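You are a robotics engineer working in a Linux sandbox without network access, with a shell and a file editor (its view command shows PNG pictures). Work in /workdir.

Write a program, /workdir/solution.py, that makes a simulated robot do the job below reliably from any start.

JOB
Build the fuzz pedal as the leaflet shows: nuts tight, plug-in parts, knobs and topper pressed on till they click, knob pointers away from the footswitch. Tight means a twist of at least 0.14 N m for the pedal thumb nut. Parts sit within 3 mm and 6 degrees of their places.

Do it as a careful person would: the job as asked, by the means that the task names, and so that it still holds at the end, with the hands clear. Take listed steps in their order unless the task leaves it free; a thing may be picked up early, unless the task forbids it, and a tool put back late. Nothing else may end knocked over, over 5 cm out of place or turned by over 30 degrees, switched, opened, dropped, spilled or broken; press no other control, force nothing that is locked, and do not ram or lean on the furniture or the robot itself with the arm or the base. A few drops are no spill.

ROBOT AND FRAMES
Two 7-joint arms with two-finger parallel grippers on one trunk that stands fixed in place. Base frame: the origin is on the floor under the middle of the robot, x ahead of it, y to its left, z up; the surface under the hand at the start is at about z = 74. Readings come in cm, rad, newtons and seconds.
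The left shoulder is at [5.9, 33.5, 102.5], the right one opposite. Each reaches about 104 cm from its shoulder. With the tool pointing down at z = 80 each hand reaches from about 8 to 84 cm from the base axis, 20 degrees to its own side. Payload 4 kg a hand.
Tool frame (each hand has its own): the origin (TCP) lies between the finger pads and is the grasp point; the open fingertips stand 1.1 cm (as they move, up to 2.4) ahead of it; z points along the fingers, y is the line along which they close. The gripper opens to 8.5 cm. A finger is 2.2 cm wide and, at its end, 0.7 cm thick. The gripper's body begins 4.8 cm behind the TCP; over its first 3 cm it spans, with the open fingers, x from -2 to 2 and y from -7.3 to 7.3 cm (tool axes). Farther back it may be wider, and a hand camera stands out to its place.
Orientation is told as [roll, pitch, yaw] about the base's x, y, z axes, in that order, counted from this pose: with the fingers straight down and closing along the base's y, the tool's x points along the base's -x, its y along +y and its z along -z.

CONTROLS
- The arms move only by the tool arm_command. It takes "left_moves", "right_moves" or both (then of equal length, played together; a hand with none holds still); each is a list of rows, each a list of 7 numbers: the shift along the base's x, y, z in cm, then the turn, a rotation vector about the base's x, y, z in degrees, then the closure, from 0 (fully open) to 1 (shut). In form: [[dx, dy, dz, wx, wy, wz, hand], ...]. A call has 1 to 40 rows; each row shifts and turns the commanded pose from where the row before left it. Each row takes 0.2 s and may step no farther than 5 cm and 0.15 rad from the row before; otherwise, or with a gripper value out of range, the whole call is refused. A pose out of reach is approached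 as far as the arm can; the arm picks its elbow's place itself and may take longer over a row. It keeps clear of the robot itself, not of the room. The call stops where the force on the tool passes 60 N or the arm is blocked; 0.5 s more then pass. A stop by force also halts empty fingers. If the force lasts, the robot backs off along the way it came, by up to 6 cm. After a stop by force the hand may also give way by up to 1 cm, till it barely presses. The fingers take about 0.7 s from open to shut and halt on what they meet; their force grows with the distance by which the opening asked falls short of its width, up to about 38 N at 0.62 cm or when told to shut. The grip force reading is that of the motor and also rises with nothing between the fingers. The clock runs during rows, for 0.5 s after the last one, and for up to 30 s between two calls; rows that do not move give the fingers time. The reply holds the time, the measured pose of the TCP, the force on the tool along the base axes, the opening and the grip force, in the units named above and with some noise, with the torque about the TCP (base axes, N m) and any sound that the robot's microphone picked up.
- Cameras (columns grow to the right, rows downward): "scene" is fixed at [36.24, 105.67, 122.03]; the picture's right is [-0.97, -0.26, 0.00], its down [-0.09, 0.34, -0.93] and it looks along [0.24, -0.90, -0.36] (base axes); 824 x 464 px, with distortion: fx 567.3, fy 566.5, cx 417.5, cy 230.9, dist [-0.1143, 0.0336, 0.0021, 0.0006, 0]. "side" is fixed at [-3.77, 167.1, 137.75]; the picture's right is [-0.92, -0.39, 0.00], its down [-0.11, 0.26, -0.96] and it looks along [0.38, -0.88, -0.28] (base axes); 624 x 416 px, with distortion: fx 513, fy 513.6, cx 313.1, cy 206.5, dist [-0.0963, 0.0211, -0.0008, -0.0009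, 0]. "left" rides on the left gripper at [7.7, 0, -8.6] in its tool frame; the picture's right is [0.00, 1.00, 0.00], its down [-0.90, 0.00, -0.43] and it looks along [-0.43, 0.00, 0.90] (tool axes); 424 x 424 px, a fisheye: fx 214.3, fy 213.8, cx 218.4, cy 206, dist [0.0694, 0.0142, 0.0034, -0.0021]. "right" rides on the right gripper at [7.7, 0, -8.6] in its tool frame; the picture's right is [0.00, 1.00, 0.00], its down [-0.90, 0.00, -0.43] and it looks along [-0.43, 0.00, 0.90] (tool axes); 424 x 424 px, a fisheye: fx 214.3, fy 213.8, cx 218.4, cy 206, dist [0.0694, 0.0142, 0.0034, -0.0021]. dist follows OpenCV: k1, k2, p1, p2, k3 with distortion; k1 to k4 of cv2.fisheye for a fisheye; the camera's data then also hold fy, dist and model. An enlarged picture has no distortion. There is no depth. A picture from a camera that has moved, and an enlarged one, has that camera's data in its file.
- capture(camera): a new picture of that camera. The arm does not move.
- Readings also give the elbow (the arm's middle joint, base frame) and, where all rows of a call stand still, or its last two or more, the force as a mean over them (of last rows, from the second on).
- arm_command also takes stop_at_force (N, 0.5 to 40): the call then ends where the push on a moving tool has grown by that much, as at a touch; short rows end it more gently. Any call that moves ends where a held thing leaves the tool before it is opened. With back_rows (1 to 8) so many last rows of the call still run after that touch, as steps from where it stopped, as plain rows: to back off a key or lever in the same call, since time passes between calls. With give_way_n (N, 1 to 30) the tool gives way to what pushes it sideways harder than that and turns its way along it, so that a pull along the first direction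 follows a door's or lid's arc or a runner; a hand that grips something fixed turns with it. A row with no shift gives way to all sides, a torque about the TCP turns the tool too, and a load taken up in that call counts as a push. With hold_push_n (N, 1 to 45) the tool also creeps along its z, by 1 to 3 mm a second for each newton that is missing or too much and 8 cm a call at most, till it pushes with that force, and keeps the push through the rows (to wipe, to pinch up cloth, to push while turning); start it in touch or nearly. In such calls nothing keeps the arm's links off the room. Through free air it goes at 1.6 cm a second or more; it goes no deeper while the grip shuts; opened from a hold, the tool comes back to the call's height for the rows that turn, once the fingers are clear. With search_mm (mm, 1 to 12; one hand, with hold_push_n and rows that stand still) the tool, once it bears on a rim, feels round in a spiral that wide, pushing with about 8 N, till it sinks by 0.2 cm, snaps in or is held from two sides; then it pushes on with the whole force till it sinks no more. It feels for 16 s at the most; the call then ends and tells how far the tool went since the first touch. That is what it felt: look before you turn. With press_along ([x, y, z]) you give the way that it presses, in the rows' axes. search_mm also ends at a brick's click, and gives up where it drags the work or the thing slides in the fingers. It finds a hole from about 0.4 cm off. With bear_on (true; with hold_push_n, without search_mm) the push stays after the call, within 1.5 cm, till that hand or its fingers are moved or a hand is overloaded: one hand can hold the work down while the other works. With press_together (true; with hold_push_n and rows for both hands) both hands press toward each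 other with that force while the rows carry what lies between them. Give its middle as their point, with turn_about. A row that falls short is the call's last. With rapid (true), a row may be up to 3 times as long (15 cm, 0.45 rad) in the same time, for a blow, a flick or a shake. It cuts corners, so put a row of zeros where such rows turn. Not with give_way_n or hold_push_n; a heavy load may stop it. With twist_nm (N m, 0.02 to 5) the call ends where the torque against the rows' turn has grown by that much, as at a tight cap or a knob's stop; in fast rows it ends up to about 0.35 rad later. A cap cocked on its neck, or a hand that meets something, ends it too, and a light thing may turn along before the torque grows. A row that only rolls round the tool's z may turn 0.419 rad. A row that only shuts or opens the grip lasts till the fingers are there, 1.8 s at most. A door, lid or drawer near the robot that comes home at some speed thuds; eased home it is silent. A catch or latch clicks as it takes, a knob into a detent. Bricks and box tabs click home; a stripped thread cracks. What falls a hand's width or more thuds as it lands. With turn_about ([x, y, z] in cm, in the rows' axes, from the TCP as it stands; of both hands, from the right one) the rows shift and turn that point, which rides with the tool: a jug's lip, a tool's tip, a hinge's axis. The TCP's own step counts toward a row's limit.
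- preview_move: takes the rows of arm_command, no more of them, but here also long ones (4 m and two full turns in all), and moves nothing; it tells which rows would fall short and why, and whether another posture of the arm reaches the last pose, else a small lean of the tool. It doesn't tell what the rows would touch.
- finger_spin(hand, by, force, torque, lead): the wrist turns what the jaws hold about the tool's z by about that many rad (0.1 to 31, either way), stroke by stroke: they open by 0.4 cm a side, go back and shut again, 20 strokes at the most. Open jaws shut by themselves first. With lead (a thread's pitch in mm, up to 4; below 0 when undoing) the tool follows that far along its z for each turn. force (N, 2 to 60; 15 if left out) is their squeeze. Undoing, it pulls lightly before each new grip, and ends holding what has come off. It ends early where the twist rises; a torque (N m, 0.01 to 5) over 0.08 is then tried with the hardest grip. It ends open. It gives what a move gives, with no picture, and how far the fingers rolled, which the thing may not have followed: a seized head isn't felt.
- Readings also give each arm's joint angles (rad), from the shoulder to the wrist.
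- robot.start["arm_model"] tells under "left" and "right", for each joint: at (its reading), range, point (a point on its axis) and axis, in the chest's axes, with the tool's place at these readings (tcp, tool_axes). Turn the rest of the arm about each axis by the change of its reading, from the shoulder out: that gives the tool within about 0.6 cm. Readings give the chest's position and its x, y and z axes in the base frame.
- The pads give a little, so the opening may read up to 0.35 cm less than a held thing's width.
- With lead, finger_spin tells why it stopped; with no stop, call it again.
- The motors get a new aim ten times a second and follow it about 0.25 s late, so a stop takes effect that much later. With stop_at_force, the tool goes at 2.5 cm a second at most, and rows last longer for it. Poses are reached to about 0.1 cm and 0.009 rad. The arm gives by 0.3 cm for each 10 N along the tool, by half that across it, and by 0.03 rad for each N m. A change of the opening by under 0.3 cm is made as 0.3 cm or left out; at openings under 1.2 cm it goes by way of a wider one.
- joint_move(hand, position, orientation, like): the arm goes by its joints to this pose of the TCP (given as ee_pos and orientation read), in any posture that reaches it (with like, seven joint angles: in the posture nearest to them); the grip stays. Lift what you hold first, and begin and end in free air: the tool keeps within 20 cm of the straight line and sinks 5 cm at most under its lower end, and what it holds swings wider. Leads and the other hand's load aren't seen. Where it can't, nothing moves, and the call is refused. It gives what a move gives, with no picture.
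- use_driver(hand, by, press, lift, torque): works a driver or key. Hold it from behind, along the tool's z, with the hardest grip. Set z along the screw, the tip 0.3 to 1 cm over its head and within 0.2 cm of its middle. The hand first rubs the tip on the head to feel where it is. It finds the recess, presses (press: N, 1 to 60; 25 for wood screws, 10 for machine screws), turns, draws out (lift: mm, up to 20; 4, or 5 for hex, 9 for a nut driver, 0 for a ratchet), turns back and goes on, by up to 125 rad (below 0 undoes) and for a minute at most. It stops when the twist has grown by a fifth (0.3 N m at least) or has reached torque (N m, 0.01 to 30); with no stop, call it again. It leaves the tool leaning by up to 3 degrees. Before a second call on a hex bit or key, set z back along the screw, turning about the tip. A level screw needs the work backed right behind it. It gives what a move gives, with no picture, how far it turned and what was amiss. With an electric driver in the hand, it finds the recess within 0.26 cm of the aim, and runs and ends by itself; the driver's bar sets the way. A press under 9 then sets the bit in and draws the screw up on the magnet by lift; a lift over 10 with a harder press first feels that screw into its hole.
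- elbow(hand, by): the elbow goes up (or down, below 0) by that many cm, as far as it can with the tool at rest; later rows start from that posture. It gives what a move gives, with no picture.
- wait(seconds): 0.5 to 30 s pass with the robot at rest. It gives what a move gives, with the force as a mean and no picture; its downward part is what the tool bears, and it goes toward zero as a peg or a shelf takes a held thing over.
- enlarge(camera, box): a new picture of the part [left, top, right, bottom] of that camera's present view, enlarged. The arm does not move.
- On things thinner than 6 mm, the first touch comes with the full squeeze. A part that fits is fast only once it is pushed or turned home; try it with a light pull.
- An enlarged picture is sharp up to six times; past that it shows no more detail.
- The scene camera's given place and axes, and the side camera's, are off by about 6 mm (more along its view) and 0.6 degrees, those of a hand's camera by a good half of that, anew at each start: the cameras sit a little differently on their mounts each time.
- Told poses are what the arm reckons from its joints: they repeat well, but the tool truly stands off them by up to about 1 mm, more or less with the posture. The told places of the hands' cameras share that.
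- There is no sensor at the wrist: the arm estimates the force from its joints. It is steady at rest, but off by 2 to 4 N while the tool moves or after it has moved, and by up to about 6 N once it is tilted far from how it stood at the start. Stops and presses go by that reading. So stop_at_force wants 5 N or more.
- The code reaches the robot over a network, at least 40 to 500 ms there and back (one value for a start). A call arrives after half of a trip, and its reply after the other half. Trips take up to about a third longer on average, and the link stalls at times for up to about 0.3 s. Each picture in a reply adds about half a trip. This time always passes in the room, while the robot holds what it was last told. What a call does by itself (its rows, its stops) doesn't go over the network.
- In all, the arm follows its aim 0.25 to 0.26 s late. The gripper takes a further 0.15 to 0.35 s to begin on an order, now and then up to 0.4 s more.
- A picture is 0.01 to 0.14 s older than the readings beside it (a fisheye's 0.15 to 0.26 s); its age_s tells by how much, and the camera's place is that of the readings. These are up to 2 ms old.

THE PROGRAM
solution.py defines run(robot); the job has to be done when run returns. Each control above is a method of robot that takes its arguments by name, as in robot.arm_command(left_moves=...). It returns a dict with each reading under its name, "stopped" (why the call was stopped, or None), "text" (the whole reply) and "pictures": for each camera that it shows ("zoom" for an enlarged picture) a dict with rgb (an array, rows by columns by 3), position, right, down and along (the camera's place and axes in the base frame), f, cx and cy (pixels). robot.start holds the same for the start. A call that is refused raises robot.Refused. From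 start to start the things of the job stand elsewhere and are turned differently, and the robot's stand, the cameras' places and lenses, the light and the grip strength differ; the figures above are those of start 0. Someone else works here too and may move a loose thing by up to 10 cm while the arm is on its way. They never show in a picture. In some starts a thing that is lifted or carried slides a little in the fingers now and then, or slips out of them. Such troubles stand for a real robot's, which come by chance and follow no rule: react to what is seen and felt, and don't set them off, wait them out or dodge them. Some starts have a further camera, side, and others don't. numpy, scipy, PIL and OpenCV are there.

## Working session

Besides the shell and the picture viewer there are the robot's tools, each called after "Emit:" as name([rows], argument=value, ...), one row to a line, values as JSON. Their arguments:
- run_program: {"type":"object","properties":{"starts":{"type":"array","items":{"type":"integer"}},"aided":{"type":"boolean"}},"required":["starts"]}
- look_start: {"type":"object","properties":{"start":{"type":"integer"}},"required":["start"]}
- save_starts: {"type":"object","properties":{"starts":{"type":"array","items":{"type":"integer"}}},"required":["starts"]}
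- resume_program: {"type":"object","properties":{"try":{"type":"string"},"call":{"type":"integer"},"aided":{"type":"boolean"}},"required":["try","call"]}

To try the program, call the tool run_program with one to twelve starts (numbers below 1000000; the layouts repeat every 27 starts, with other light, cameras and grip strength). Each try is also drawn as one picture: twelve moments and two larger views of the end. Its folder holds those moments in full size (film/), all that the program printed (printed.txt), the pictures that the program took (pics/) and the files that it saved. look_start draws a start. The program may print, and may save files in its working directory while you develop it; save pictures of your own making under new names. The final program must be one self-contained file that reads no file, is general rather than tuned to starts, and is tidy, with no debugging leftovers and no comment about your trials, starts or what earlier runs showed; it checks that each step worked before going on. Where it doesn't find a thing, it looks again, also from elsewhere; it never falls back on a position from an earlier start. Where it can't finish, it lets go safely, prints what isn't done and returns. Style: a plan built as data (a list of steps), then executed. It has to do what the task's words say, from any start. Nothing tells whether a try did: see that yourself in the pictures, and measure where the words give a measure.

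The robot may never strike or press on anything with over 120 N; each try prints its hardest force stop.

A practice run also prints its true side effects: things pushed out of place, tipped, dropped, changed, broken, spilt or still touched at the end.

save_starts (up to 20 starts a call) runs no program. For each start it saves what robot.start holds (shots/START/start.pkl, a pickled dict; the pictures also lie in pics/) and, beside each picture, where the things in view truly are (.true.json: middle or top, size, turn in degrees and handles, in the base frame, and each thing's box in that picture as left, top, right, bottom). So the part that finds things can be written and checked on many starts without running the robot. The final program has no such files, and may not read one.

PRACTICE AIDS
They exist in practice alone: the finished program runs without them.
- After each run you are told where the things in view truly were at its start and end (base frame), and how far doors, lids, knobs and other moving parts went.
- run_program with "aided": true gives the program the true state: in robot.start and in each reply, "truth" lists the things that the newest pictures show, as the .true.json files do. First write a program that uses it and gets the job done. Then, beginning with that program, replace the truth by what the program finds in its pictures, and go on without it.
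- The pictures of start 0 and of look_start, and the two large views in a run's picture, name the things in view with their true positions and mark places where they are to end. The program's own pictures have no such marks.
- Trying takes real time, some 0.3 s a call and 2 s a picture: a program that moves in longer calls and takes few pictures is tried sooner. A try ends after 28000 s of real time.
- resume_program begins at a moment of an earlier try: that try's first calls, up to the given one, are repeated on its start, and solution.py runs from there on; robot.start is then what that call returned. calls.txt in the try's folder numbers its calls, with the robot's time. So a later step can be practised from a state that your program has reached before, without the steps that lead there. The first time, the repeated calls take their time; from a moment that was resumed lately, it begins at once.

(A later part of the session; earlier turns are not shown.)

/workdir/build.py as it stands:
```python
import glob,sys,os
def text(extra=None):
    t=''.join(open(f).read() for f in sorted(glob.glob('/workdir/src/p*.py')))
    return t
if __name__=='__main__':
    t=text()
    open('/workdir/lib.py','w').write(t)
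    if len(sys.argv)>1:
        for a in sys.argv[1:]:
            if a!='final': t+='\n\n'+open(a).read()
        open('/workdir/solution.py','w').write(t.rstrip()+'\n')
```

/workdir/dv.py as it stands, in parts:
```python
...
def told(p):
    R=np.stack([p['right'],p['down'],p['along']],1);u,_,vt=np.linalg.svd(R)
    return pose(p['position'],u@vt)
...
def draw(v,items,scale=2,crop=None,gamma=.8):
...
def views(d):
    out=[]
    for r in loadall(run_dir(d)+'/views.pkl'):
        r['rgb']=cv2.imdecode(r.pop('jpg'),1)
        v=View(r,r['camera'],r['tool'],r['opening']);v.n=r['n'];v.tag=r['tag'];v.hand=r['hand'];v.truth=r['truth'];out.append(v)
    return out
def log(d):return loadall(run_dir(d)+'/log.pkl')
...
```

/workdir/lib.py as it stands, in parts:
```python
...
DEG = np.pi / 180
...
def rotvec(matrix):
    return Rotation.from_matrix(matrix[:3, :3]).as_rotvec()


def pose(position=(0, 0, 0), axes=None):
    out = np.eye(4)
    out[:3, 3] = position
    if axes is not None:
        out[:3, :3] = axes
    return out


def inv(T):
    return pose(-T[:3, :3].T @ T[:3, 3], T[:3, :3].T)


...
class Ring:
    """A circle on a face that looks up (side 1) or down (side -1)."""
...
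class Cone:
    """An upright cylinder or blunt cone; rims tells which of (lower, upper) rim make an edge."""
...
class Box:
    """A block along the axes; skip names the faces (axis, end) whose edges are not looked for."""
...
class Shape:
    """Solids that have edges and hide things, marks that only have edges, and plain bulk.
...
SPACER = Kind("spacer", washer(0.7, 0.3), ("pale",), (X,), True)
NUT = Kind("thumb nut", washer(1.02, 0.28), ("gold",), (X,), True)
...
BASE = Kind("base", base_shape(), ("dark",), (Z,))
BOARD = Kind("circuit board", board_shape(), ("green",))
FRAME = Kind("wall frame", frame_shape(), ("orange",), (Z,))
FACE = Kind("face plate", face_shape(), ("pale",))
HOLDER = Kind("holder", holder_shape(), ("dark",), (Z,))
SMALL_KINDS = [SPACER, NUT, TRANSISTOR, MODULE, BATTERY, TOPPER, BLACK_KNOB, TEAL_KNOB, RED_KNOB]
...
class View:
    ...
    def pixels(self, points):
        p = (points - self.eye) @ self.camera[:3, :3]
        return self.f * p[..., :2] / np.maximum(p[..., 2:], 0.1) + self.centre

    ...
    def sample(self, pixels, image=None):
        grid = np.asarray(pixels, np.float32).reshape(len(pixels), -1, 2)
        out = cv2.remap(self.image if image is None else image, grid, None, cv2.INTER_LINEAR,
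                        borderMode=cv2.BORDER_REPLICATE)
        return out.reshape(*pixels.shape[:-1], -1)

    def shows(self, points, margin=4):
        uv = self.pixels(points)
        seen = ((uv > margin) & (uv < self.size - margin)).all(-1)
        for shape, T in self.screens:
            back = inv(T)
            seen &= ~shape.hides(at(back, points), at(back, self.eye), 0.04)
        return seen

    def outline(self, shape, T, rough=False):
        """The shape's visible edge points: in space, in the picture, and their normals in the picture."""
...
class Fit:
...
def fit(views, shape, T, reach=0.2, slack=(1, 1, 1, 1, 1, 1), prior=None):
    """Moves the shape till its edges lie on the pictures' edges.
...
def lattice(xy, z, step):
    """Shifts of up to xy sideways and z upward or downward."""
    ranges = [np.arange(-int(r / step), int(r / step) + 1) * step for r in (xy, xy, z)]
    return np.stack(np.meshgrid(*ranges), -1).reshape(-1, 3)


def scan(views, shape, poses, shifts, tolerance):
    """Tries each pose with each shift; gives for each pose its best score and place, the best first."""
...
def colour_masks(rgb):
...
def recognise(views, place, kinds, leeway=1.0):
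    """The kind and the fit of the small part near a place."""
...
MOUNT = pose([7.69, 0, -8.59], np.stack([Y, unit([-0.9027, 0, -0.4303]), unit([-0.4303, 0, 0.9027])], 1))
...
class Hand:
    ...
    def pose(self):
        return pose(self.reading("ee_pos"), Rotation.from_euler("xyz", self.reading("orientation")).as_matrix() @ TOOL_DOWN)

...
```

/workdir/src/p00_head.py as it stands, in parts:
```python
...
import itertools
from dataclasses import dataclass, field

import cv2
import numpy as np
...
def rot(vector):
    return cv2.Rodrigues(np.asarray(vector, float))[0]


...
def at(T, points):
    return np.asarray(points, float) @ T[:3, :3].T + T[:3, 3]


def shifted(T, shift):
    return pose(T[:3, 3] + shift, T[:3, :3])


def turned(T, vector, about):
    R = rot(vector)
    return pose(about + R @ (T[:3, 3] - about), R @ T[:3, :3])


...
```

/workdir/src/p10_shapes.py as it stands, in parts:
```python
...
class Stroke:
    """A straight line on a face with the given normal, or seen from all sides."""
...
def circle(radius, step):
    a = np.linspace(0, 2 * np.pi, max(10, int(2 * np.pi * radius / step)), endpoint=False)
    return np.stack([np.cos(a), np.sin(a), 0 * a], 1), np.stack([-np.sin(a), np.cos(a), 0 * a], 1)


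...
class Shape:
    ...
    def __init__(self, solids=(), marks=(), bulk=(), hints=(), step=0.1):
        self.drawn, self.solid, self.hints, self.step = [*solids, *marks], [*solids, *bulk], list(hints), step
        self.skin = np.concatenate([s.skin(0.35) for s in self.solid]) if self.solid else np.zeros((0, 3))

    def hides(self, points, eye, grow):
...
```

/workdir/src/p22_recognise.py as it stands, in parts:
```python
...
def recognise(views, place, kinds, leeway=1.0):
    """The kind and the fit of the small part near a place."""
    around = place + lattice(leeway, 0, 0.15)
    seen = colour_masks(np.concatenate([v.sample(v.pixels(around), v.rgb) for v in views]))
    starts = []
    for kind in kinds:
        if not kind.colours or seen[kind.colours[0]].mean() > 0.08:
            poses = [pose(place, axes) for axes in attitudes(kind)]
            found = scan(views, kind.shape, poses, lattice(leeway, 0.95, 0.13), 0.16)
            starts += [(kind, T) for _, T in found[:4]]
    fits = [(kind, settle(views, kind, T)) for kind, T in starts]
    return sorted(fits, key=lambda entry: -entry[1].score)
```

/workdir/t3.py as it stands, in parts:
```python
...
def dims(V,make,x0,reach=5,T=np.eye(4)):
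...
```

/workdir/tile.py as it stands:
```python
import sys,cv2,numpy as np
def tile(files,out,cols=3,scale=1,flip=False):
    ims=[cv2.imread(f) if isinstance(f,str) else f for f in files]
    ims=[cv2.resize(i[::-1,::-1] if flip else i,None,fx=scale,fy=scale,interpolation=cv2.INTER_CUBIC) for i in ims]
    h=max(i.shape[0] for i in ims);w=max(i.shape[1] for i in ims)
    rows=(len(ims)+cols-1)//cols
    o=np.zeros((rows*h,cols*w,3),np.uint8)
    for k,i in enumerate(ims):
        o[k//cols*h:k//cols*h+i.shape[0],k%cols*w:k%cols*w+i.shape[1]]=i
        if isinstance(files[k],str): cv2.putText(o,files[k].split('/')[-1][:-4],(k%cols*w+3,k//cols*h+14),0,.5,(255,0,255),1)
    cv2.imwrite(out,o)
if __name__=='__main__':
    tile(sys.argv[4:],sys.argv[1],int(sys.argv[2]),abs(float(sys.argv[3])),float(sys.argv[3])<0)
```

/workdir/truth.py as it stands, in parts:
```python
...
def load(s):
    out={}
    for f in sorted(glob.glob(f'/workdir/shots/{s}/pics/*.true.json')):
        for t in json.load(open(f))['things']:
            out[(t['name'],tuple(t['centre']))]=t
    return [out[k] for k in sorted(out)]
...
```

View /workdir/pics/a.png

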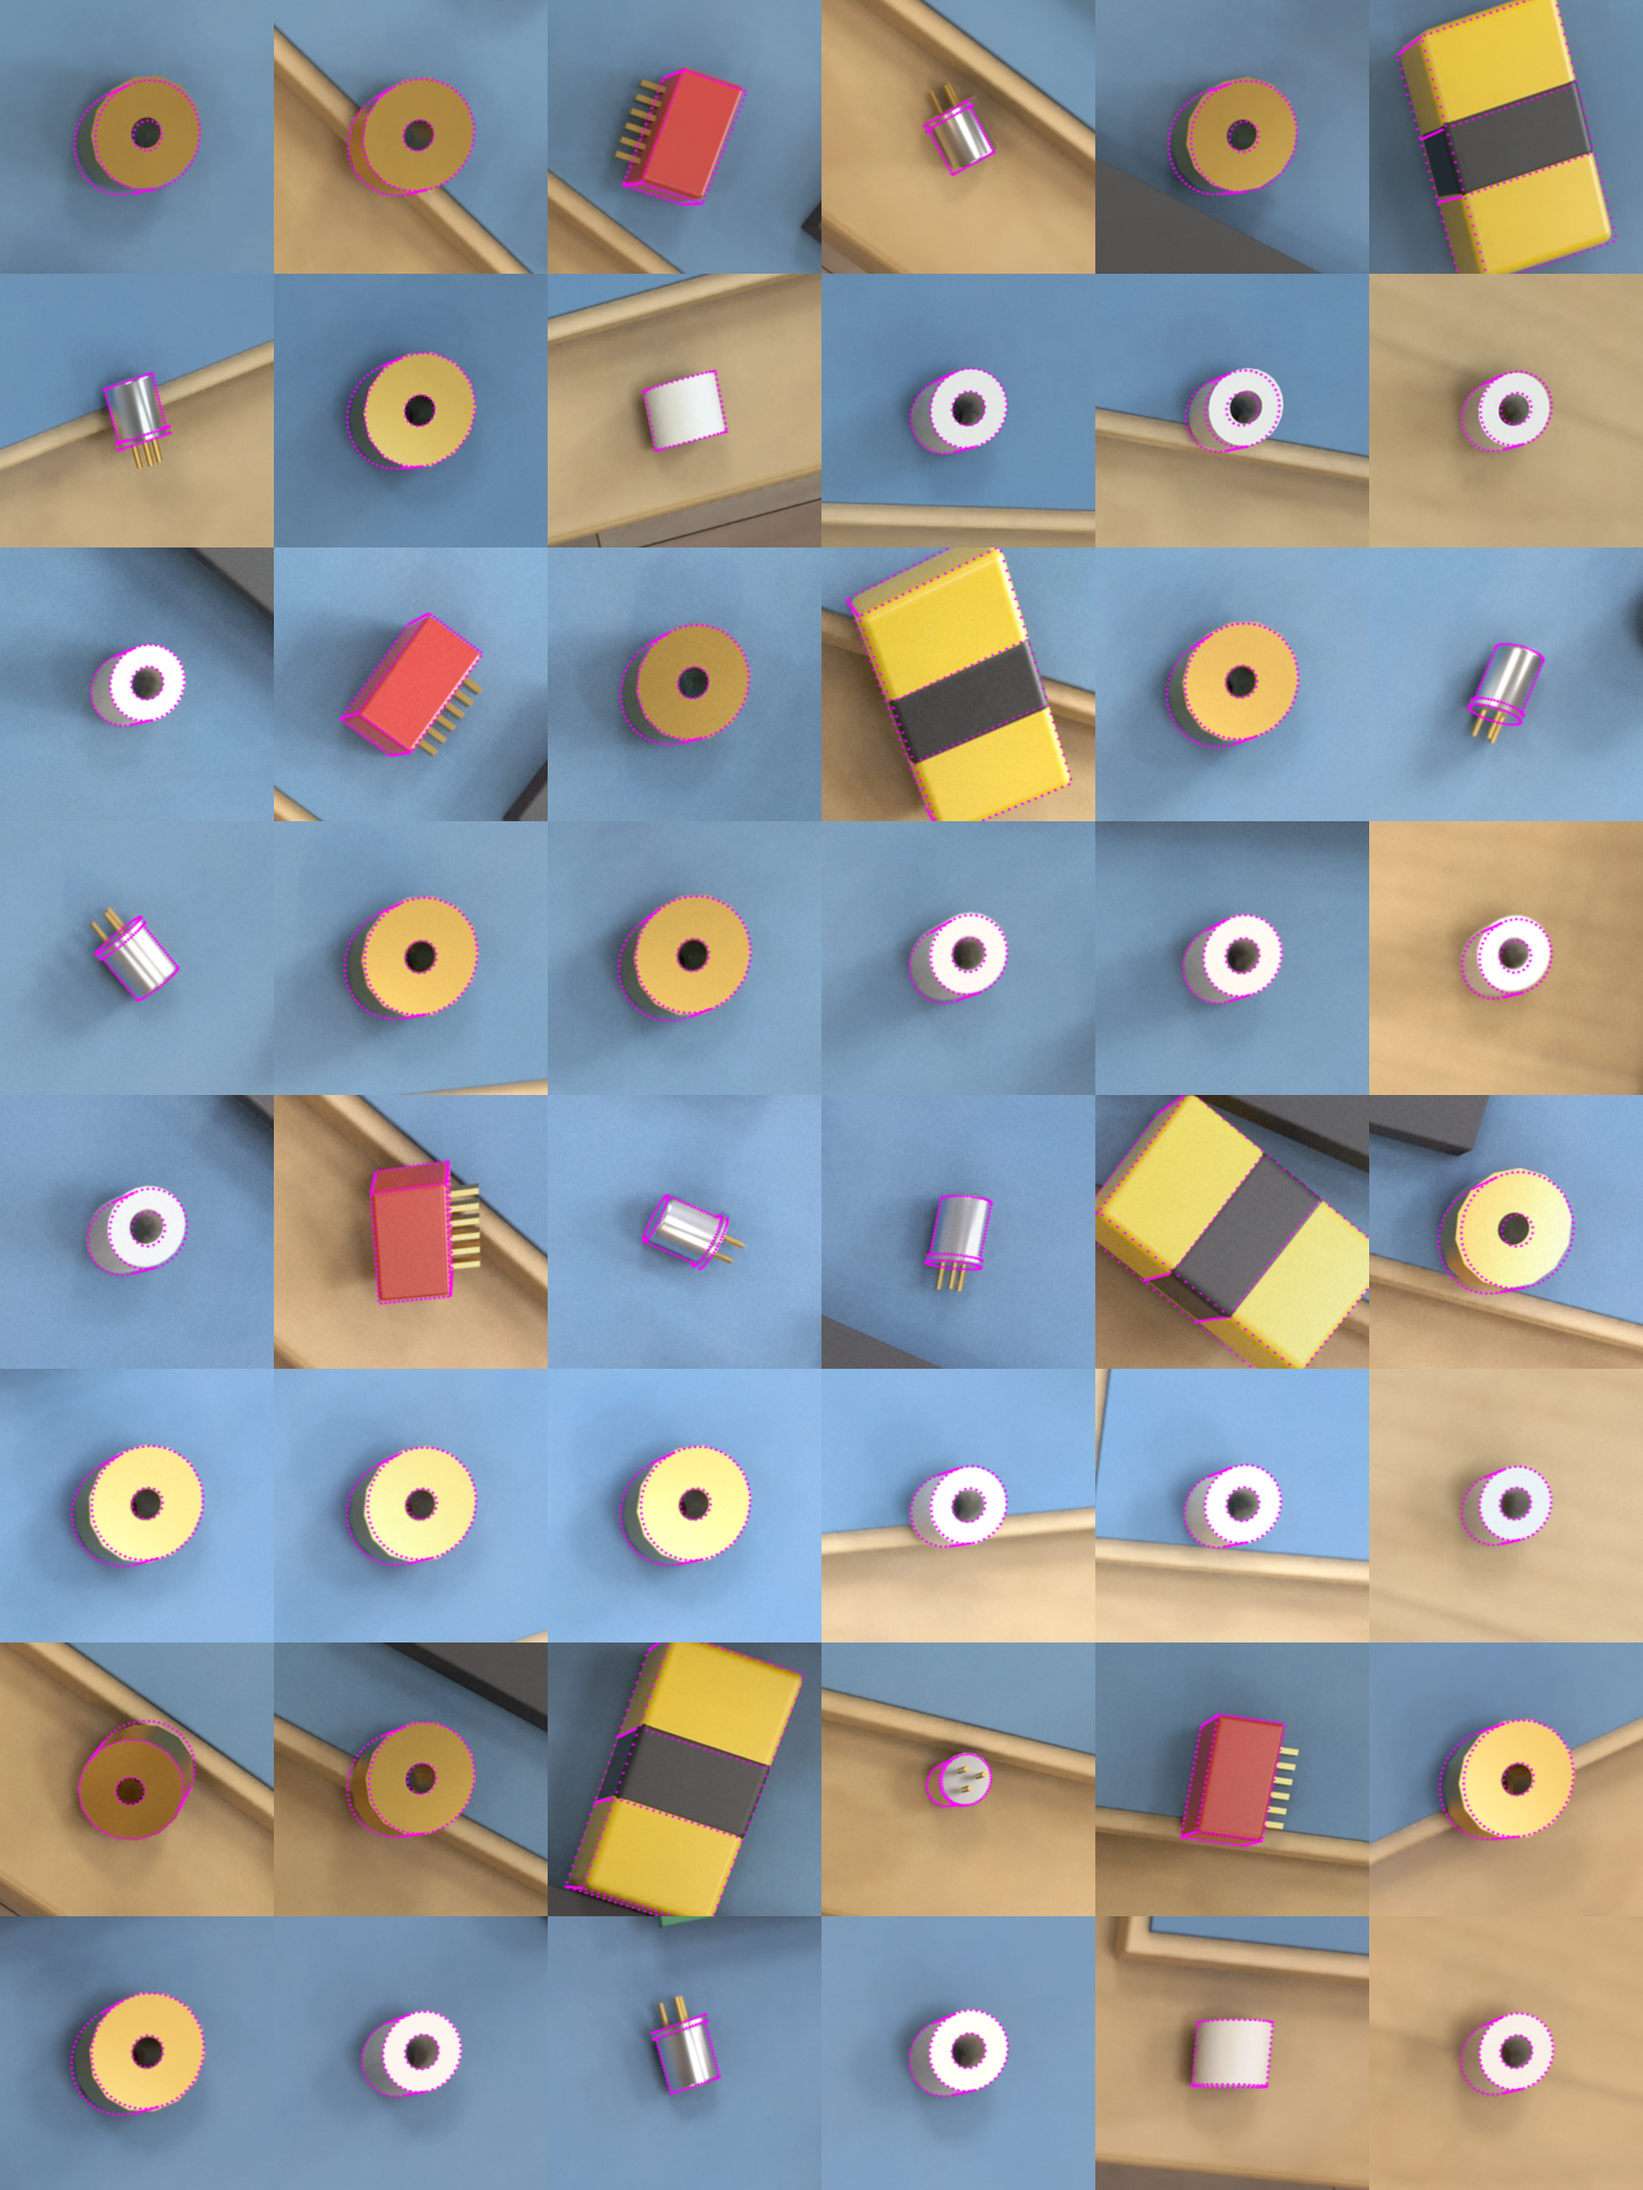

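```bash
cd /workdir && python3 - <<'EOF'
from dv import *
L=log('runs/016_start10')
for n,name,k,q in L[55:100]:
    h='left' if n>84 else 'right'
    print(n,name,len(k.get(h+'_moves',[])),q.get('t'),q.get(h+'_ee_pos'),q.get(h+'_orientation'), list(q.keys()) if n==57 else '')
print(L[57][3]['text'])
EOF
ls runs/016_start10/pics | head -5; cat runs/016_start10/pics/$(ls runs/016_start10/pics | grep json | sed -n 30p)
```

```text
55 enlarge 0 None None None 
56 arm_command 13 79.5 [71.26, -7.14, 89.53] [-0.002, 0.349, 2.817] 
57 enlarge 0 None None None ['stopped', 'text', '2.21 times; it has an f, cx and cy of its own', 'truth']
58 arm_command 11 82.5 [50.58, -0.25, 86.23] [-0.002, 0.262, -2.501] 
59 enlarge 0 None None None 
60 arm_command 9 85.2 [57.08, -11.33, 86.29] [0.002, 0.262, -2.731] 
61 enlarge 0 None None None 
62 arm_command 9 87.9 [61.65, -1.29, 86.25] [-0.002, 0.264, -2.616] 
63 enlarge 0 None None None 
64 arm_command 11 91.0 [41.75, -5.94, 86.22] [0.0, 0.263, -2.485] 
65 enlarge 0 None None None 
66 arm_command 9 93.7 [47.96, -16.84, 86.29] [0.0, 0.26, -2.761] 
67 enlarge 0 None None None 
68 arm_command 9 96.4 [52.62, -7.03, 86.23] [-0.003, 0.258, -2.627] 
69 enlarge 0 None None None 
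70 arm_command 7 98.7 [51.5, -11.37, 86.26] [0.0, 0.26, -2.686] 
71 enlarge 0 None None None 
72 arm_command 9 101.3 [55.59, -23.41, 86.24] [0.002, 0.264, -2.936] 
73 enlarge 0 None None None 
74 arm_command 9 104.1 [61.99, -14.47, 86.2] [-0.002, 0.26, -2.814] 
75 enlarge 0 None None None 
76 arm_command 9 106.8 [51.12, -14.51, 86.25] [-0.004, 0.26, -2.742] 
77 enlarge 0 None None None 
78 arm_command 9 109.5 [54.47, -26.71, 86.24] [-0.002, 0.262, -3.002] 
79 enlarge 0 None None None 
80 arm_command 9 112.2 [61.47, -18.21, 86.26] [-0.004, 0.264, -2.874] 
81 enlarge 0 None None None 
82 arm_command 10 115.0 [43.68, -18.49, 86.25] [0.002, 0.263, -2.761] 
83 enlarge 0 None None None 
84 arm_command 9 117.8 [46.45, -30.57, 86.24] [0.0, 0.262, -3.065] 
85 enlarge 0 None None None 
86 arm_command 0 120.5 [46.02, 45.53, 100.41] [0.004, 0.176, -3.14] 
87 enlarge 0 None None None 
88 arm_command 0 123.0 [46.02, 45.54, 100.41] [0.004, 0.176, -3.14] 
89 enlarge 0 None None None 
90 arm_command 0 125.7 [46.02, 45.54, 100.41] [0.004, 0.176, -3.14] 
91 enlarge 0 None None None 
92 arm_command 0 128.4 [46.02, 45.53, 100.41] [0.004, 0.176, -3.14] 
93 enlarge 0 None None None 
94 arm_command 0 130.9 [46.05, 45.53, 100.42] [0.004, 0.176, -3.14] 
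95 arm_command 12 134.7 [57.79, 16.25, 86.14] [0.003, 0.26, 2.817] 
96 enlarge 0 None None None 
97 arm_command 9 137.4 [52.32, 4.67, 86.18] [0.003, 0.264, 2.585] 
98 enlarge 0 None None None 
99 arm_command 9 140.1 [63.14, 6.62, 86.12] [0.002, 0.26, 2.696] 
2.21 times; it has an f, cx and cy of its own
000_left.json
000_left.png
000_right.json
000_right.png
000_scene.json
{"position": [61.86, -9.2, 96.6], "right": [0.3972, -0.9177, -0.0002], "down": [-0.9025, -0.3906, 0.1814], "along": [-0.1665, -0.0719, -0.9835], "f": 1081.0, "cx": 619.6, "cy": 542.4, "age_s": 0.205}
```

```bash
cd /workdir && python3 - <<'EOF'
from dv import *
import json
for s in (0,10):
  V=views(f'runs/016_start{s}')
  F=sorted(glob.glob(f'runs/016_start{s}/pics/*zoom*.json'))
  print(len(V),len(F))
  for v,f in list(zip(V,F))[24:45]:
    p=json.load(open(f));d=inv(v.tool)@told(p)@inv(MOUNT)
    print(v.n,d[:3,3],rotvec(d)/DEG,p['age_s'])
EOF
```

```text
67 67
59 [-0.043 -0.01  -0.036] [0.174 0.027 0.016] 0.171
61 [-0.039 -0.021 -0.058] [ 0.182 -0.046  0.047] 0.167
63 [-0.054 -0.011 -0.061] [ 0.208 -0.036  0.028] 0.186
65 [-0.043 -0.049 -0.008] [ 0.21  -0.008  0.   ] 0.171
67 [-0.064  0.007 -0.054] [ 0.11  -0.041  0.071] 0.167
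69 [-0.054 -0.011 -0.058] [0.13  0.047 0.048] 0.186
71 [-0.064  0.    -0.031] [ 0.105 -0.029  0.071] 0.182
73 [-0.051 -0.004 -0.046] [ 0.175 -0.109  0.056] 0.167
75 [-0.042  0.004 -0.04 ] [ 0.16  -0.075  0.019] 0.163
77 [-0.024 -0.011 -0.05 ] [ 0.14  -0.009  0.066] 0.172
79 [-0.048  0.008 -0.048] [ 0.111 -0.035  0.026] 0.167
81 [-0.042 -0.001 -0.049] [ 0.121 -0.056  0.078] 0.163
83 [-0.044 -0.013 -0.029] [ 0.134 -0.06   0.09 ] 0.182
85 [-0.028  0.029 -0.058] [ 0.084 -0.078  0.058] 0.177
87 [-0.036 -0.01  -0.044] [ 0.227 -0.013 -0.008] 0.186
89 [-0.068  0.04  -0.046] [ 0.111 -0.065  0.081] 0.182
91 [-0.024  0.023 -0.071] [ 0.081 -0.122  0.062] 0.167
93 [-0.062 -0.01  -0.057] [ 0.112 -0.082  0.075] 0.173
96 [-0.022 -0.116 -0.021] [ 0.113 -0.142  0.071] 0.248
98 [-0.043 -0.101 -0.044] [ 0.054 -0.174  0.046] 0.244
100 [-0.051 -0.116 -0.032] [ 0.063 -0.181  0.011] 0.239
67 67
59 [ 0.053 -0.052 -0.034] [0.044 0.053 0.109] 0.189
61 [ 0.039 -0.058 -0.01 ] [0.092 0.025 0.121] 0.205
63 [ 0.068 -0.046 -0.013] [0.081 0.007 0.045] 0.187
65 [ 0.051 -0.057 -0.025] [0.165 0.1   0.096] 0.213
67 [ 0.046 -0.06  -0.016] [ 0.046 -0.059  0.07 ] 0.195
69 [ 0.025 -0.062 -0.052] [0.107 0.061 0.07 ] 0.197
71 [ 0.083 -0.055 -0.01 ] [0.113 0.01  0.132] 0.203
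73 [ 0.025 -0.058 -0.02 ] [ 0.151 -0.048  0.034] 0.205
75 [ 0.024 -0.019 -0.059] [ 0.06  -0.012  0.056] 0.184
77 [ 0.046 -0.049 -0.014] [ 0.091 -0.036  0.096] 0.186
79 [ 0.03  -0.059 -0.047] [ 0.059 -0.024  0.068] 0.208
81 [ 0.038 -0.052 -0.015] [ 0.041 -0.043  0.169] 0.214
83 [ 0.054 -0.066 -0.013] [ 0.151 -0.005  0.11 ] 0.21
85 [ 0.034 -0.086  0.   ] [ 0.155 -0.079  0.031] 0.212
87 [ 0.056 -0.047 -0.039] [ 0.071 -0.007  0.091] 0.204
89 [ 0.022 -0.056 -0.061] [ 0.073 -0.036  0.087] 0.186
91 [ 0.033 -0.069 -0.028] [ 0.085 -0.046  0.12 ] 0.199
93 [ 0.021 -0.083 -0.034] [ 0.037 -0.076  0.079] 0.211
96 [-0.06   0.097 -0.035] [ 0.074 -0.079  0.1  ] 0.24
98 [-0.076  0.083 -0.021] [ 0.001 -0.111  0.132] 0.232
100 [-0.043  0.099 -0.027] [ 0.132 -0.041  0.041] 0.244
```

```bash
cd /workdir && cat > t15.py <<'EOF'
from dv import *
from t3 import dims
ref=pickle.load(open('ref.pkl','rb'))
G={}
for s in (0,2,10,20):
  A=[v for v in views(f'runs/016_start{s}') if v.tag.startswith('close')]
  tr={str(t['centre']):t for t in pickle.load(open(f'runs/016_start{s}/truth.pkl','rb'))}
  for i in range(0,len(A),3):
    V=A[i:i+3]
    for v in V:v.camera=v.tool@ref[s,v.hand]
    t=tr[V[0].tag.split('|')[1]];c=np.array(t['centre'])
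    k=[k for k in SMALL_KINDS if k.name in t['name']][0]
    if k is SPACER or (k is NUT and t['tilt']):continue
    if k is NUT:T=pose(c);S=Shape([Cone(1.02,-.6,.6,rims=(0,1),sides=False)],[Ring(.28,.6)])
    else:T=recognise(V,c,[k],.4)[0][1].pose;S=k.shape
    for v in V:
        U=fit([v],S,T,.2,(.3,.3,.03,.001,.001,.001)).pose;v.camera=inv(U)@v.camera;v.screens=[];G.setdefault(k.name,[]).append(v)
pickle.dump({k:[(v.rgb,v.f,v.centre,v.camera) for v in V] for k,V in G.items()},open('anch.pkl','wb'))
print(dims(G['thumb nut'],lambda R,Rb,zb,r:Shape([Cone(Rb,zb,.6,top=R)],[Ring(r,.6)]),[1.02,1.0,-.5,.28]))
print(dims(G['thumb nut'],lambda R,zb,r:Shape([Cone(R,zb,.6)],[Ring(r,.6)]),[1.02,-.5,.28]))
print(dims(G['transistor'],lambda r,R,a,b,c:Shape([Cone(r,b,c,rims=(0,1)),Cone(R,a,b,sides=False)],step=.06),[.45,.5,-.6,-.48,.58],3))
print(dims(G['module'],lambda a,b,c:Shape([Box((-a,a),(-b,b),(-c,c))]),[.59,1.09,.64],3))
print(dims(G['battery'],lambda a,b,c:Shape([Box((-a,a),(-b,b),(-c,c))]),[1.27,2.37,.82],4))
tile([draw(v,[],2,gamma=.6)[224:624,224:624] for v in G['thumb nut'][:12:2]+G['transistor'][:12:2]],'pics/a.png',4)
EOF
python3 t15.py
```

```text
Traceback (most recent call last):
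  File "/workdir/t15.py", line 15, in <module>
    else:T=recognise(V,c,[k],.4)[0][1].pose;S=k.shape
           ~~~~~~~~~~~~~~~~~~~~~^^^
IndexError: list index out of range
```

View /workdir/pics/a.png

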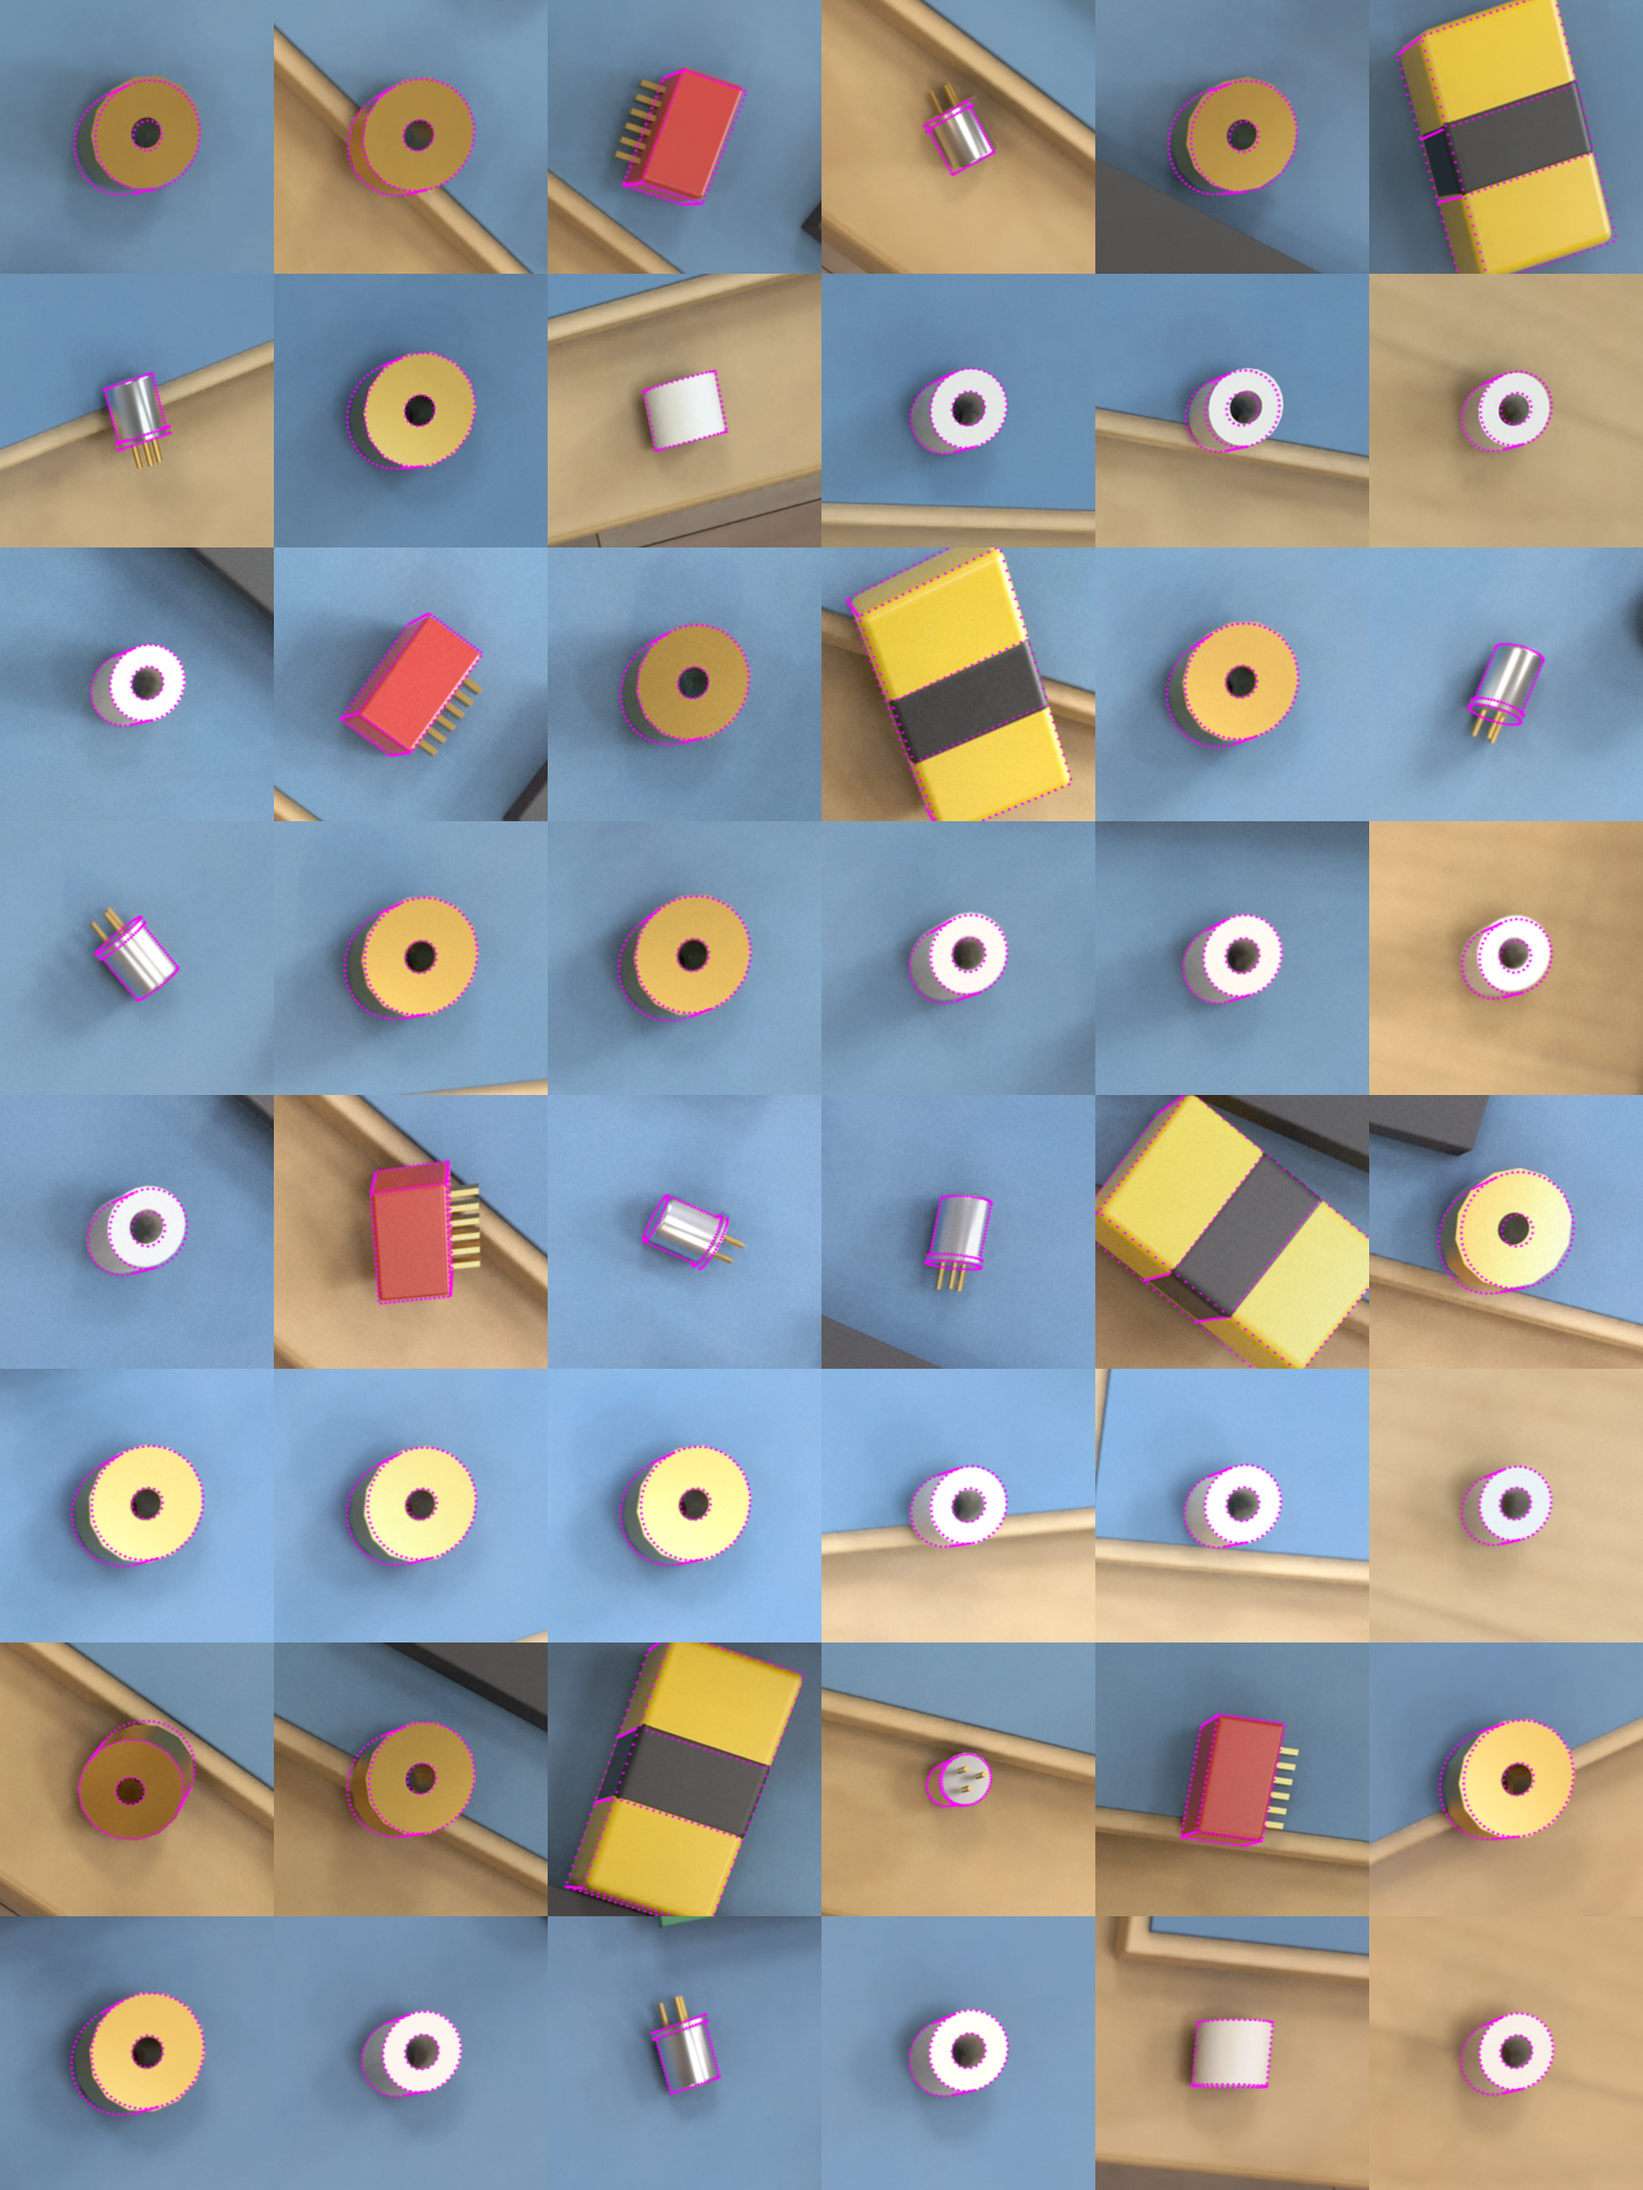

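```bash
cd /workdir && sed -i 's/around = place + lattice(leeway, 0, 0.15)/around = place + lattice(1.2, 0, 0.15)/' src/p22_recognise.py && python3 build.py && python3 t15.py
```

```text
(array([ 1.038,  0.968, -0.591,  0.277]), 0.76)
(array([ 1.037, -0.331,  0.277]), 0.78)
(array([ 0.45 ,  0.509, -0.596, -0.491,  0.573]), 0.61)
(array([0.588, 1.088, 0.638]), 0.73)
(array([1.265, 2.371, 0.81 ]), 0.64)
```

```bash
cd /workdir && cat > src/p24_survey.py <<'EOF'


# ---------------------------------------------------------------------------- the bench seen from above

CELL = 0.1
CORNER, EXTENT = np.array([35.0, -75.0]), (800, 1500)
MAT_HALF, MAT_MARGIN, MAT_THICKNESS = (16, 38), 0.4, 1.1
MAT_GUESS = 75.1


def cells(points):
    """The row and column of the bench's maps under each point."""
    index = np.round((np.asarray(points)[..., :2] - CORNER) / CELL).astype(int)
    return index[..., 0].clip(0, EXTENT[0] - 1), index[..., 1].clip(0, EXTENT[1] - 1)


def paint(chart, points, value):
    """Fills the hull of the points on a map of the bench."""
    corners = np.round((points[:, 1::-1] - CORNER[::-1]) / CELL * 16).astype(np.int32)
    return cv2.fillConvexPoly(chart, cv2.convexHull(corners), value, cv2.LINE_8, 4)


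def disc(radius):
    return cv2.getStructuringElement(cv2.MORPH_ELLIPSE, (2 * round(radius / CELL) + 1,) * 2)


class Tile:
    """One survey picture laid flat on the bench, with the places in it that stand out."""

    def __init__(self, view, middle, level):
        self.view, self.middle, self.level = view, np.array([*middle, level]), level
        rows, columns = cells([self.middle - 18, self.middle + 18])
        self.window = np.s_[rows[0]:rows[1], columns[0]:columns[1]]
        self.points = np.dstack([*(np.mgrid[self.window] * CELL + CORNER[:, None, None]),
                                 np.full(np.mgrid[self.window][0].shape, level)])
        uv = view.pixels(self.points)
        self.seen = view.shows(self.points.reshape(-1, 3), 1).reshape(uv.shape[:2])
        self.rgb = cv2.GaussianBlur(view.sample(uv, view.rgb), (0, 0), 1)
        self.spots = self.find_spots(view.sample(uv))

    def find_spots(self, image):
        """Small patches that differ from the strips of bench both along and across them."""
        small = cv2.resize(image, None, fx=0.5, fy=0.5, interpolation=cv2.INTER_AREA)
        contrast = np.min([np.linalg.norm(small - ndimage.median_filter(small, size, mode="reflect"), axis=2)
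                           for size in ((51, 1, 1), (1, 51, 1))], 0)
        contrast = cv2.resize(contrast, image.shape[1::-1]) * self.seen
        strength = cv2.GaussianBlur(np.minimum(contrast / 40, 1).astype(np.float32), (0, 0), 0.45 / CELL)
        peaks = (strength >= cv2.dilate(strength, disc(0.9))) & (strength > 0.22)
        return [(self.points[tuple(index)], strength[tuple(index)]) for index in np.argwhere(peaks)]

    def cover(self, things):
        """Where the things hide the bench in this picture."""
        chart, eye = np.zeros(EXTENT, np.uint8), self.view.eye
        for thing in things:
            for corners in thing.kind.shape.corners:
                rays = at(thing.pose, corners) - eye
                paint(chart, eye + rays * (self.level - eye[2]) / rays[:, 2:], 1)
        return chart[self.window] > 0


def mosaic(tiles):
    """A map of the bench in colour, each place from the tile nearest to it, and which tile that is."""
    rgb, source, nearest = np.zeros((*EXTENT, 3), np.uint8), np.full(EXTENT, -1, np.int8), np.full(EXTENT, 99, np.float32)
    for number, tile in enumerate(tiles):
        distance = np.linalg.norm(tile.points - tile.middle, axis=2)
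        better = tile.seen & (distance <= nearest[tile.window])
        rgb[tile.window][better], nearest[tile.window][better] = tile.rgb[better], distance[better]
        source[tile.window][better] = number
    return rgb, source


def best_patch(mask, half, yaws, hollow=False):
    """The place and turn at which a rectangle best covers a mask and no more, and how well."""
    coarse = 4
    mask = cv2.resize(mask.astype(np.float32), None, fx=1 / coarse, fy=1 / coarse, interpolation=cv2.INTER_AREA)
    steps = np.arange(-int(np.hypot(*half) / CELL / coarse) - 5, int(np.hypot(*half) / CELL / coarse) + 6) * CELL * coarse
    grid, best = np.stack(np.meshgrid(steps, steps, indexing="ij"), -1), (-1, None)
    for yaw in yaws:
        outside = (abs(grid @ rot(yaw * Z)[:2, :2]) - half).max(-1)
        inner, outer = (abs(outside + 0.2) < 0.8, abs(outside - 2) < 0.7) if hollow else (outside < 0, abs(outside - 0.8) < 0.6)
        score = cv2.filter2D(mask, -1, (inner / inner.sum() - outer / outer.sum()).astype(np.float32),
                             borderType=cv2.BORDER_CONSTANT)
        if score.max() > best[0]:
            place = CORNER + (np.add(np.unravel_index(score.argmax(), score.shape), 0.375)) * coarse * CELL
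            best = (float(score.max()), pose([*place, 0], rot(yaw * Z)))
    return best


def find_plate(views, kind, T, shift=1.2, turn=6 * DEG, either_way=False):
    """Fits one of the big parts, which lies level somewhere near T."""
    views = [v for v in views if len(v.outline(kind.shape, T)[0]) > 20]
    if not views:
        return Fit(T, 0.0, 0)
    yaws = np.linspace(-turn, turn, 2 * int(turn / (1.2 * DEG)) + 1)
    fits = []
    for flip in (0, np.pi) if either_way and not kind.same else (0,):
        poses = [pose(T[:3, 3], rot((flip + yaw) * Z) @ T[:3, :3]) for yaw in yaws]
        start = scan(views, kind.shape, poses, lattice(shift, 0, 0.1), 0.22)[0][1]
        slack = (1, 1, 0.3, 0.01, 0.01, 0.2)
        fits.append(fit(views, kind.shape, fit(views, kind.shape, start, 0.4, slack).pose, 0.12, slack))
    return max(fits, key=lambda result: result.score)


def find_mat(tiles, masks):
    half = np.subtract(MAT_HALF, MAT_MARGIN)
    _, T = best_patch(masks["blue"], half, np.arange(-20, 21, 2) * DEG)
    corners = [(*(half * s), 0) for s in ((1, 1), (1, -1), (-1, -1), (-1, 1))]
    border = Shape(marks=[Stroke(a, b) for a, b in zip(corners, np.roll(corners, 1, 0))], step=0.5)
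    T, views = shifted(T, MAT_GUESS * Z), [tile.view for tile in tiles]
    start = scan(views, border, [turned(T, a * DEG * Z, T[:3, 3]) for a in np.arange(-1.5, 1.6, 0.25)], lattice(1.2, 0, 0.1), 0.15)
    return fit(views, border, start[0][1], 0.2, (1, 1, 0.05, 0.001, 0.001, 0.1))
EOF
python3 - <<'EOF'
s=open('/workdir/src/p10_shapes.py').read()
s=s.replace('''        self.skin = np.concatenate([s.skin(0.35) for s in self.solid]) if self.solid else np.zeros((0, 3))
''','''
    @cached_property
    def skin(self):
        return np.concatenate([solid.skin(0.35) for solid in self.solid])

    @cached_property
    def corners(self):
        """For each solid, points whose hull it is."""
        return [solid.skin(0.3 if isinstance(solid, Cone) else 99) for solid in self.solid]
''')
open('/workdir/src/p10_shapes.py','w').write(s)
s=open('/workdir/src/p00_head.py').read()
s=s.replace("from dataclasses import dataclass, field\n","from dataclasses import dataclass, field\nfrom functools import cached_property\n")
open('/workdir/src/p00_head.py','w').write(s)
EOF
python3 build.py
cat > t16.py <<'EOF'
from dv import *
import time,sys
from types import SimpleNamespace as NS
ref=pickle.load(open('ref.pkl','rb'))
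ims=[]
for s in map(int,sys.argv[1:]):
  V=[v for v in views(f'runs/016_start{s}') if v.tag=='survey']
  for v in V:v.camera=v.tool@ref[s,v.hand]
  t0=time.time()
  tiles=[Tile(v,m,75.3) for v,m in zip(V,[(59,42),(80,42),(80,21),(59,21),(59,0),(80,0),(59,-42),(80,-42),(80,-21),(59,-21)])]
  rgb,src=mosaic(tiles);M=colour_masks(rgb);print('tiles',time.time()-t0)
  mat=find_mat(tiles,M);print('mat',mat.pose[:3,3],rotvec(mat.pose)/DEG,mat.score,time.time()-t0)
  on=paint(np.zeros(EXTENT,np.uint8),at(mat.pose,[[a*18,b*44,0] for a in(-1,1) for b in(-1,1)]),1)>0
  things=[]
  for k,half,z in((BASE,(8.5,6.5),1.0),(BOARD,(8.1,6.1),1.07),(FACE,(8.5,6.5),1.2),(FRAME,(8.5,6.5),0),(HOLDER,(1.5,6.3),.7)):
    m=M[k.colours[0]]&on
    sc,T=best_patch(m,half,np.arange(-90,90,5)*DEG,k is FRAME)
    r=find_plate(V,k,shifted(T,(75.1+z)*Z),either_way=True)
    print(k.name,round(sc,2),T[:2,3],r.pose[:3,3],rotvec(r.pose)/DEG,round(r.score,2),round(time.time()-t0,1));things.append(NS(kind=k,pose=r.pose))
  im=rgb.copy()
  lab=np.zeros_like(rgb)
  for n,c in dict(wood=(150,110,60),blue=(40,80,160),red=(255,0,0),orange=(255,120,0),gold=(255,255,0),green=(0,200,0),teal=(0,255,255),pale=(255,255,255),dark=(50,50,50)).items():lab[M[n]]=c
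  for i,t in enumerate(tiles):
    cov=cv2.dilate(t.cover(things).astype(np.uint8),disc(.3))
    full=np.zeros(EXTENT,np.uint8);full[t.window]=cov
    for p,st in t.spots:
      r,c=cells(p)
      if not full[r,c] and np.linalg.norm(p-t.middle)<1.5+min(np.linalg.norm(p-u.middle) for u in tiles):cv2.circle(im,(int(c),int(r)),int(st*20),(255,0,255),1)
  ims+=[im[100:620,180:1320][::-1,::-1,::-1],lab[100:620,180:1320][::-1,::-1,::-1]]
tile(ims,'pics/a.png',2,.85)
EOF
python3 t16.py 0 2 10 20
```

```text
tiles 7.193985462188721
mat [69.026 -0.035 75.095] [ 0.001 -0.001  0.172] 0.8707764316614458 7.794522523880005
base 0.92 [72.35 -2.85] [72.491 -2.566 76.392] [0.142 0.17  0.075] 0.82 8.3
circuit board 0.74 [73.95 14.35] [73.95  14.404 76.235] [-0.026  0.07  -0.026] 0.87 10.4
face plate 0.86 [74.35 30.35] [73.95  30.393 76.377] [ 0.017 -0.681 -0.035] 0.93 11.2
wall frame 0.19 [ 74.35 -20.05] [ 73.565 -20.024  75.271] [0.354 0.18  0.244] 0.8 12.0
holder 0.93 [ 57.15 -16.45] [ 57.066 -16.371  76.146] [0.126 0.    0.217] 0.77 12.2
tiles 6.962338447570801
mat [69.021  0.021 75.098] [0.001 0.002 0.037] 0.9207871504279426 7.5793750286102295
base 0.95 [72.75 -2.45] [72.539 -2.481 76.213] [0.531 0.254 0.056] 0.8 8.2
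circuit board 0.79 [74.35 14.75] [74.007 14.525 76.215] [0.251 0.076 0.08 ] 0.83 10.2
face plate 0.88 [74.35 30.35] [74.029 30.507 76.226] [-0.017 -0.582  0.032] 0.79 11.1
wall frame 0.09 [ 75.15 -27.25] [ 74.44  -27.285  75.088] [0.054 0.14  1.21 ] 0.88 11.7
holder 0.94 [ 57.15 -16.45] [ 57.017 -16.347  75.995] [ 0.047 -0.006 -0.008] 0.73 12.0
tiles 7.345332145690918
mat [69.038 -5.056 75.095] [-0.004  0.001 -0.054] 0.774470118844165 7.983464002609253
base 0.94 [72.75 -7.65] [72.543 -7.553 76.162] [ 0.267  0.214 -0.218] 0.79 8.6
circuit board 0.79 [74.35  9.55] [74.051  9.517 76.251] [-0.04  -0.251 -0.008] 0.85 10.7
face plate 0.86 [74.35 25.15] [74.046 25.523 76.333] [ 0.114 -0.496 -0.044] 0.88 11.6
wall frame 0.05 [ 77.15 -26.05] [ 76.329 -26.271  75.081] [-0.139  0.293 10.395] 0.8 12.3
holder 0.9 [ 57.15 -21.65] [ 57.064 -21.575  75.399] [-0.008 -0.002 -0.055] 0.62 12.6
tiles 7.066285610198975
mat [68.987 -5.032 75.093] [-0.004  0.001  0.008] 0.8261265547223293 7.676271915435791
base 0.96 [69.15 -8.85] [69.154 -9.029 76.115] [0.018 0.119 6.266] 0.73 8.2
circuit board 0.72 [73.95  9.55] [73.98   9.472 76.173] [ 0.259  0.047 -0.055] 0.84 10.3
face plate 0.87 [74.35 25.15] [73.987 25.473 76.242] [-0.118 -0.502 -0.142] 0.91 11.2
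wall frame 0.14 [ 73.95 -25.25] [ 73.486 -25.035  75.059] [0.031 0.183 0.017] 0.94 12.0
holder 0.92 [ 57.15 -21.65] [ 56.982 -21.747  75.892] [ 0.021 -0.     0.09 ] 0.71 12.3
```

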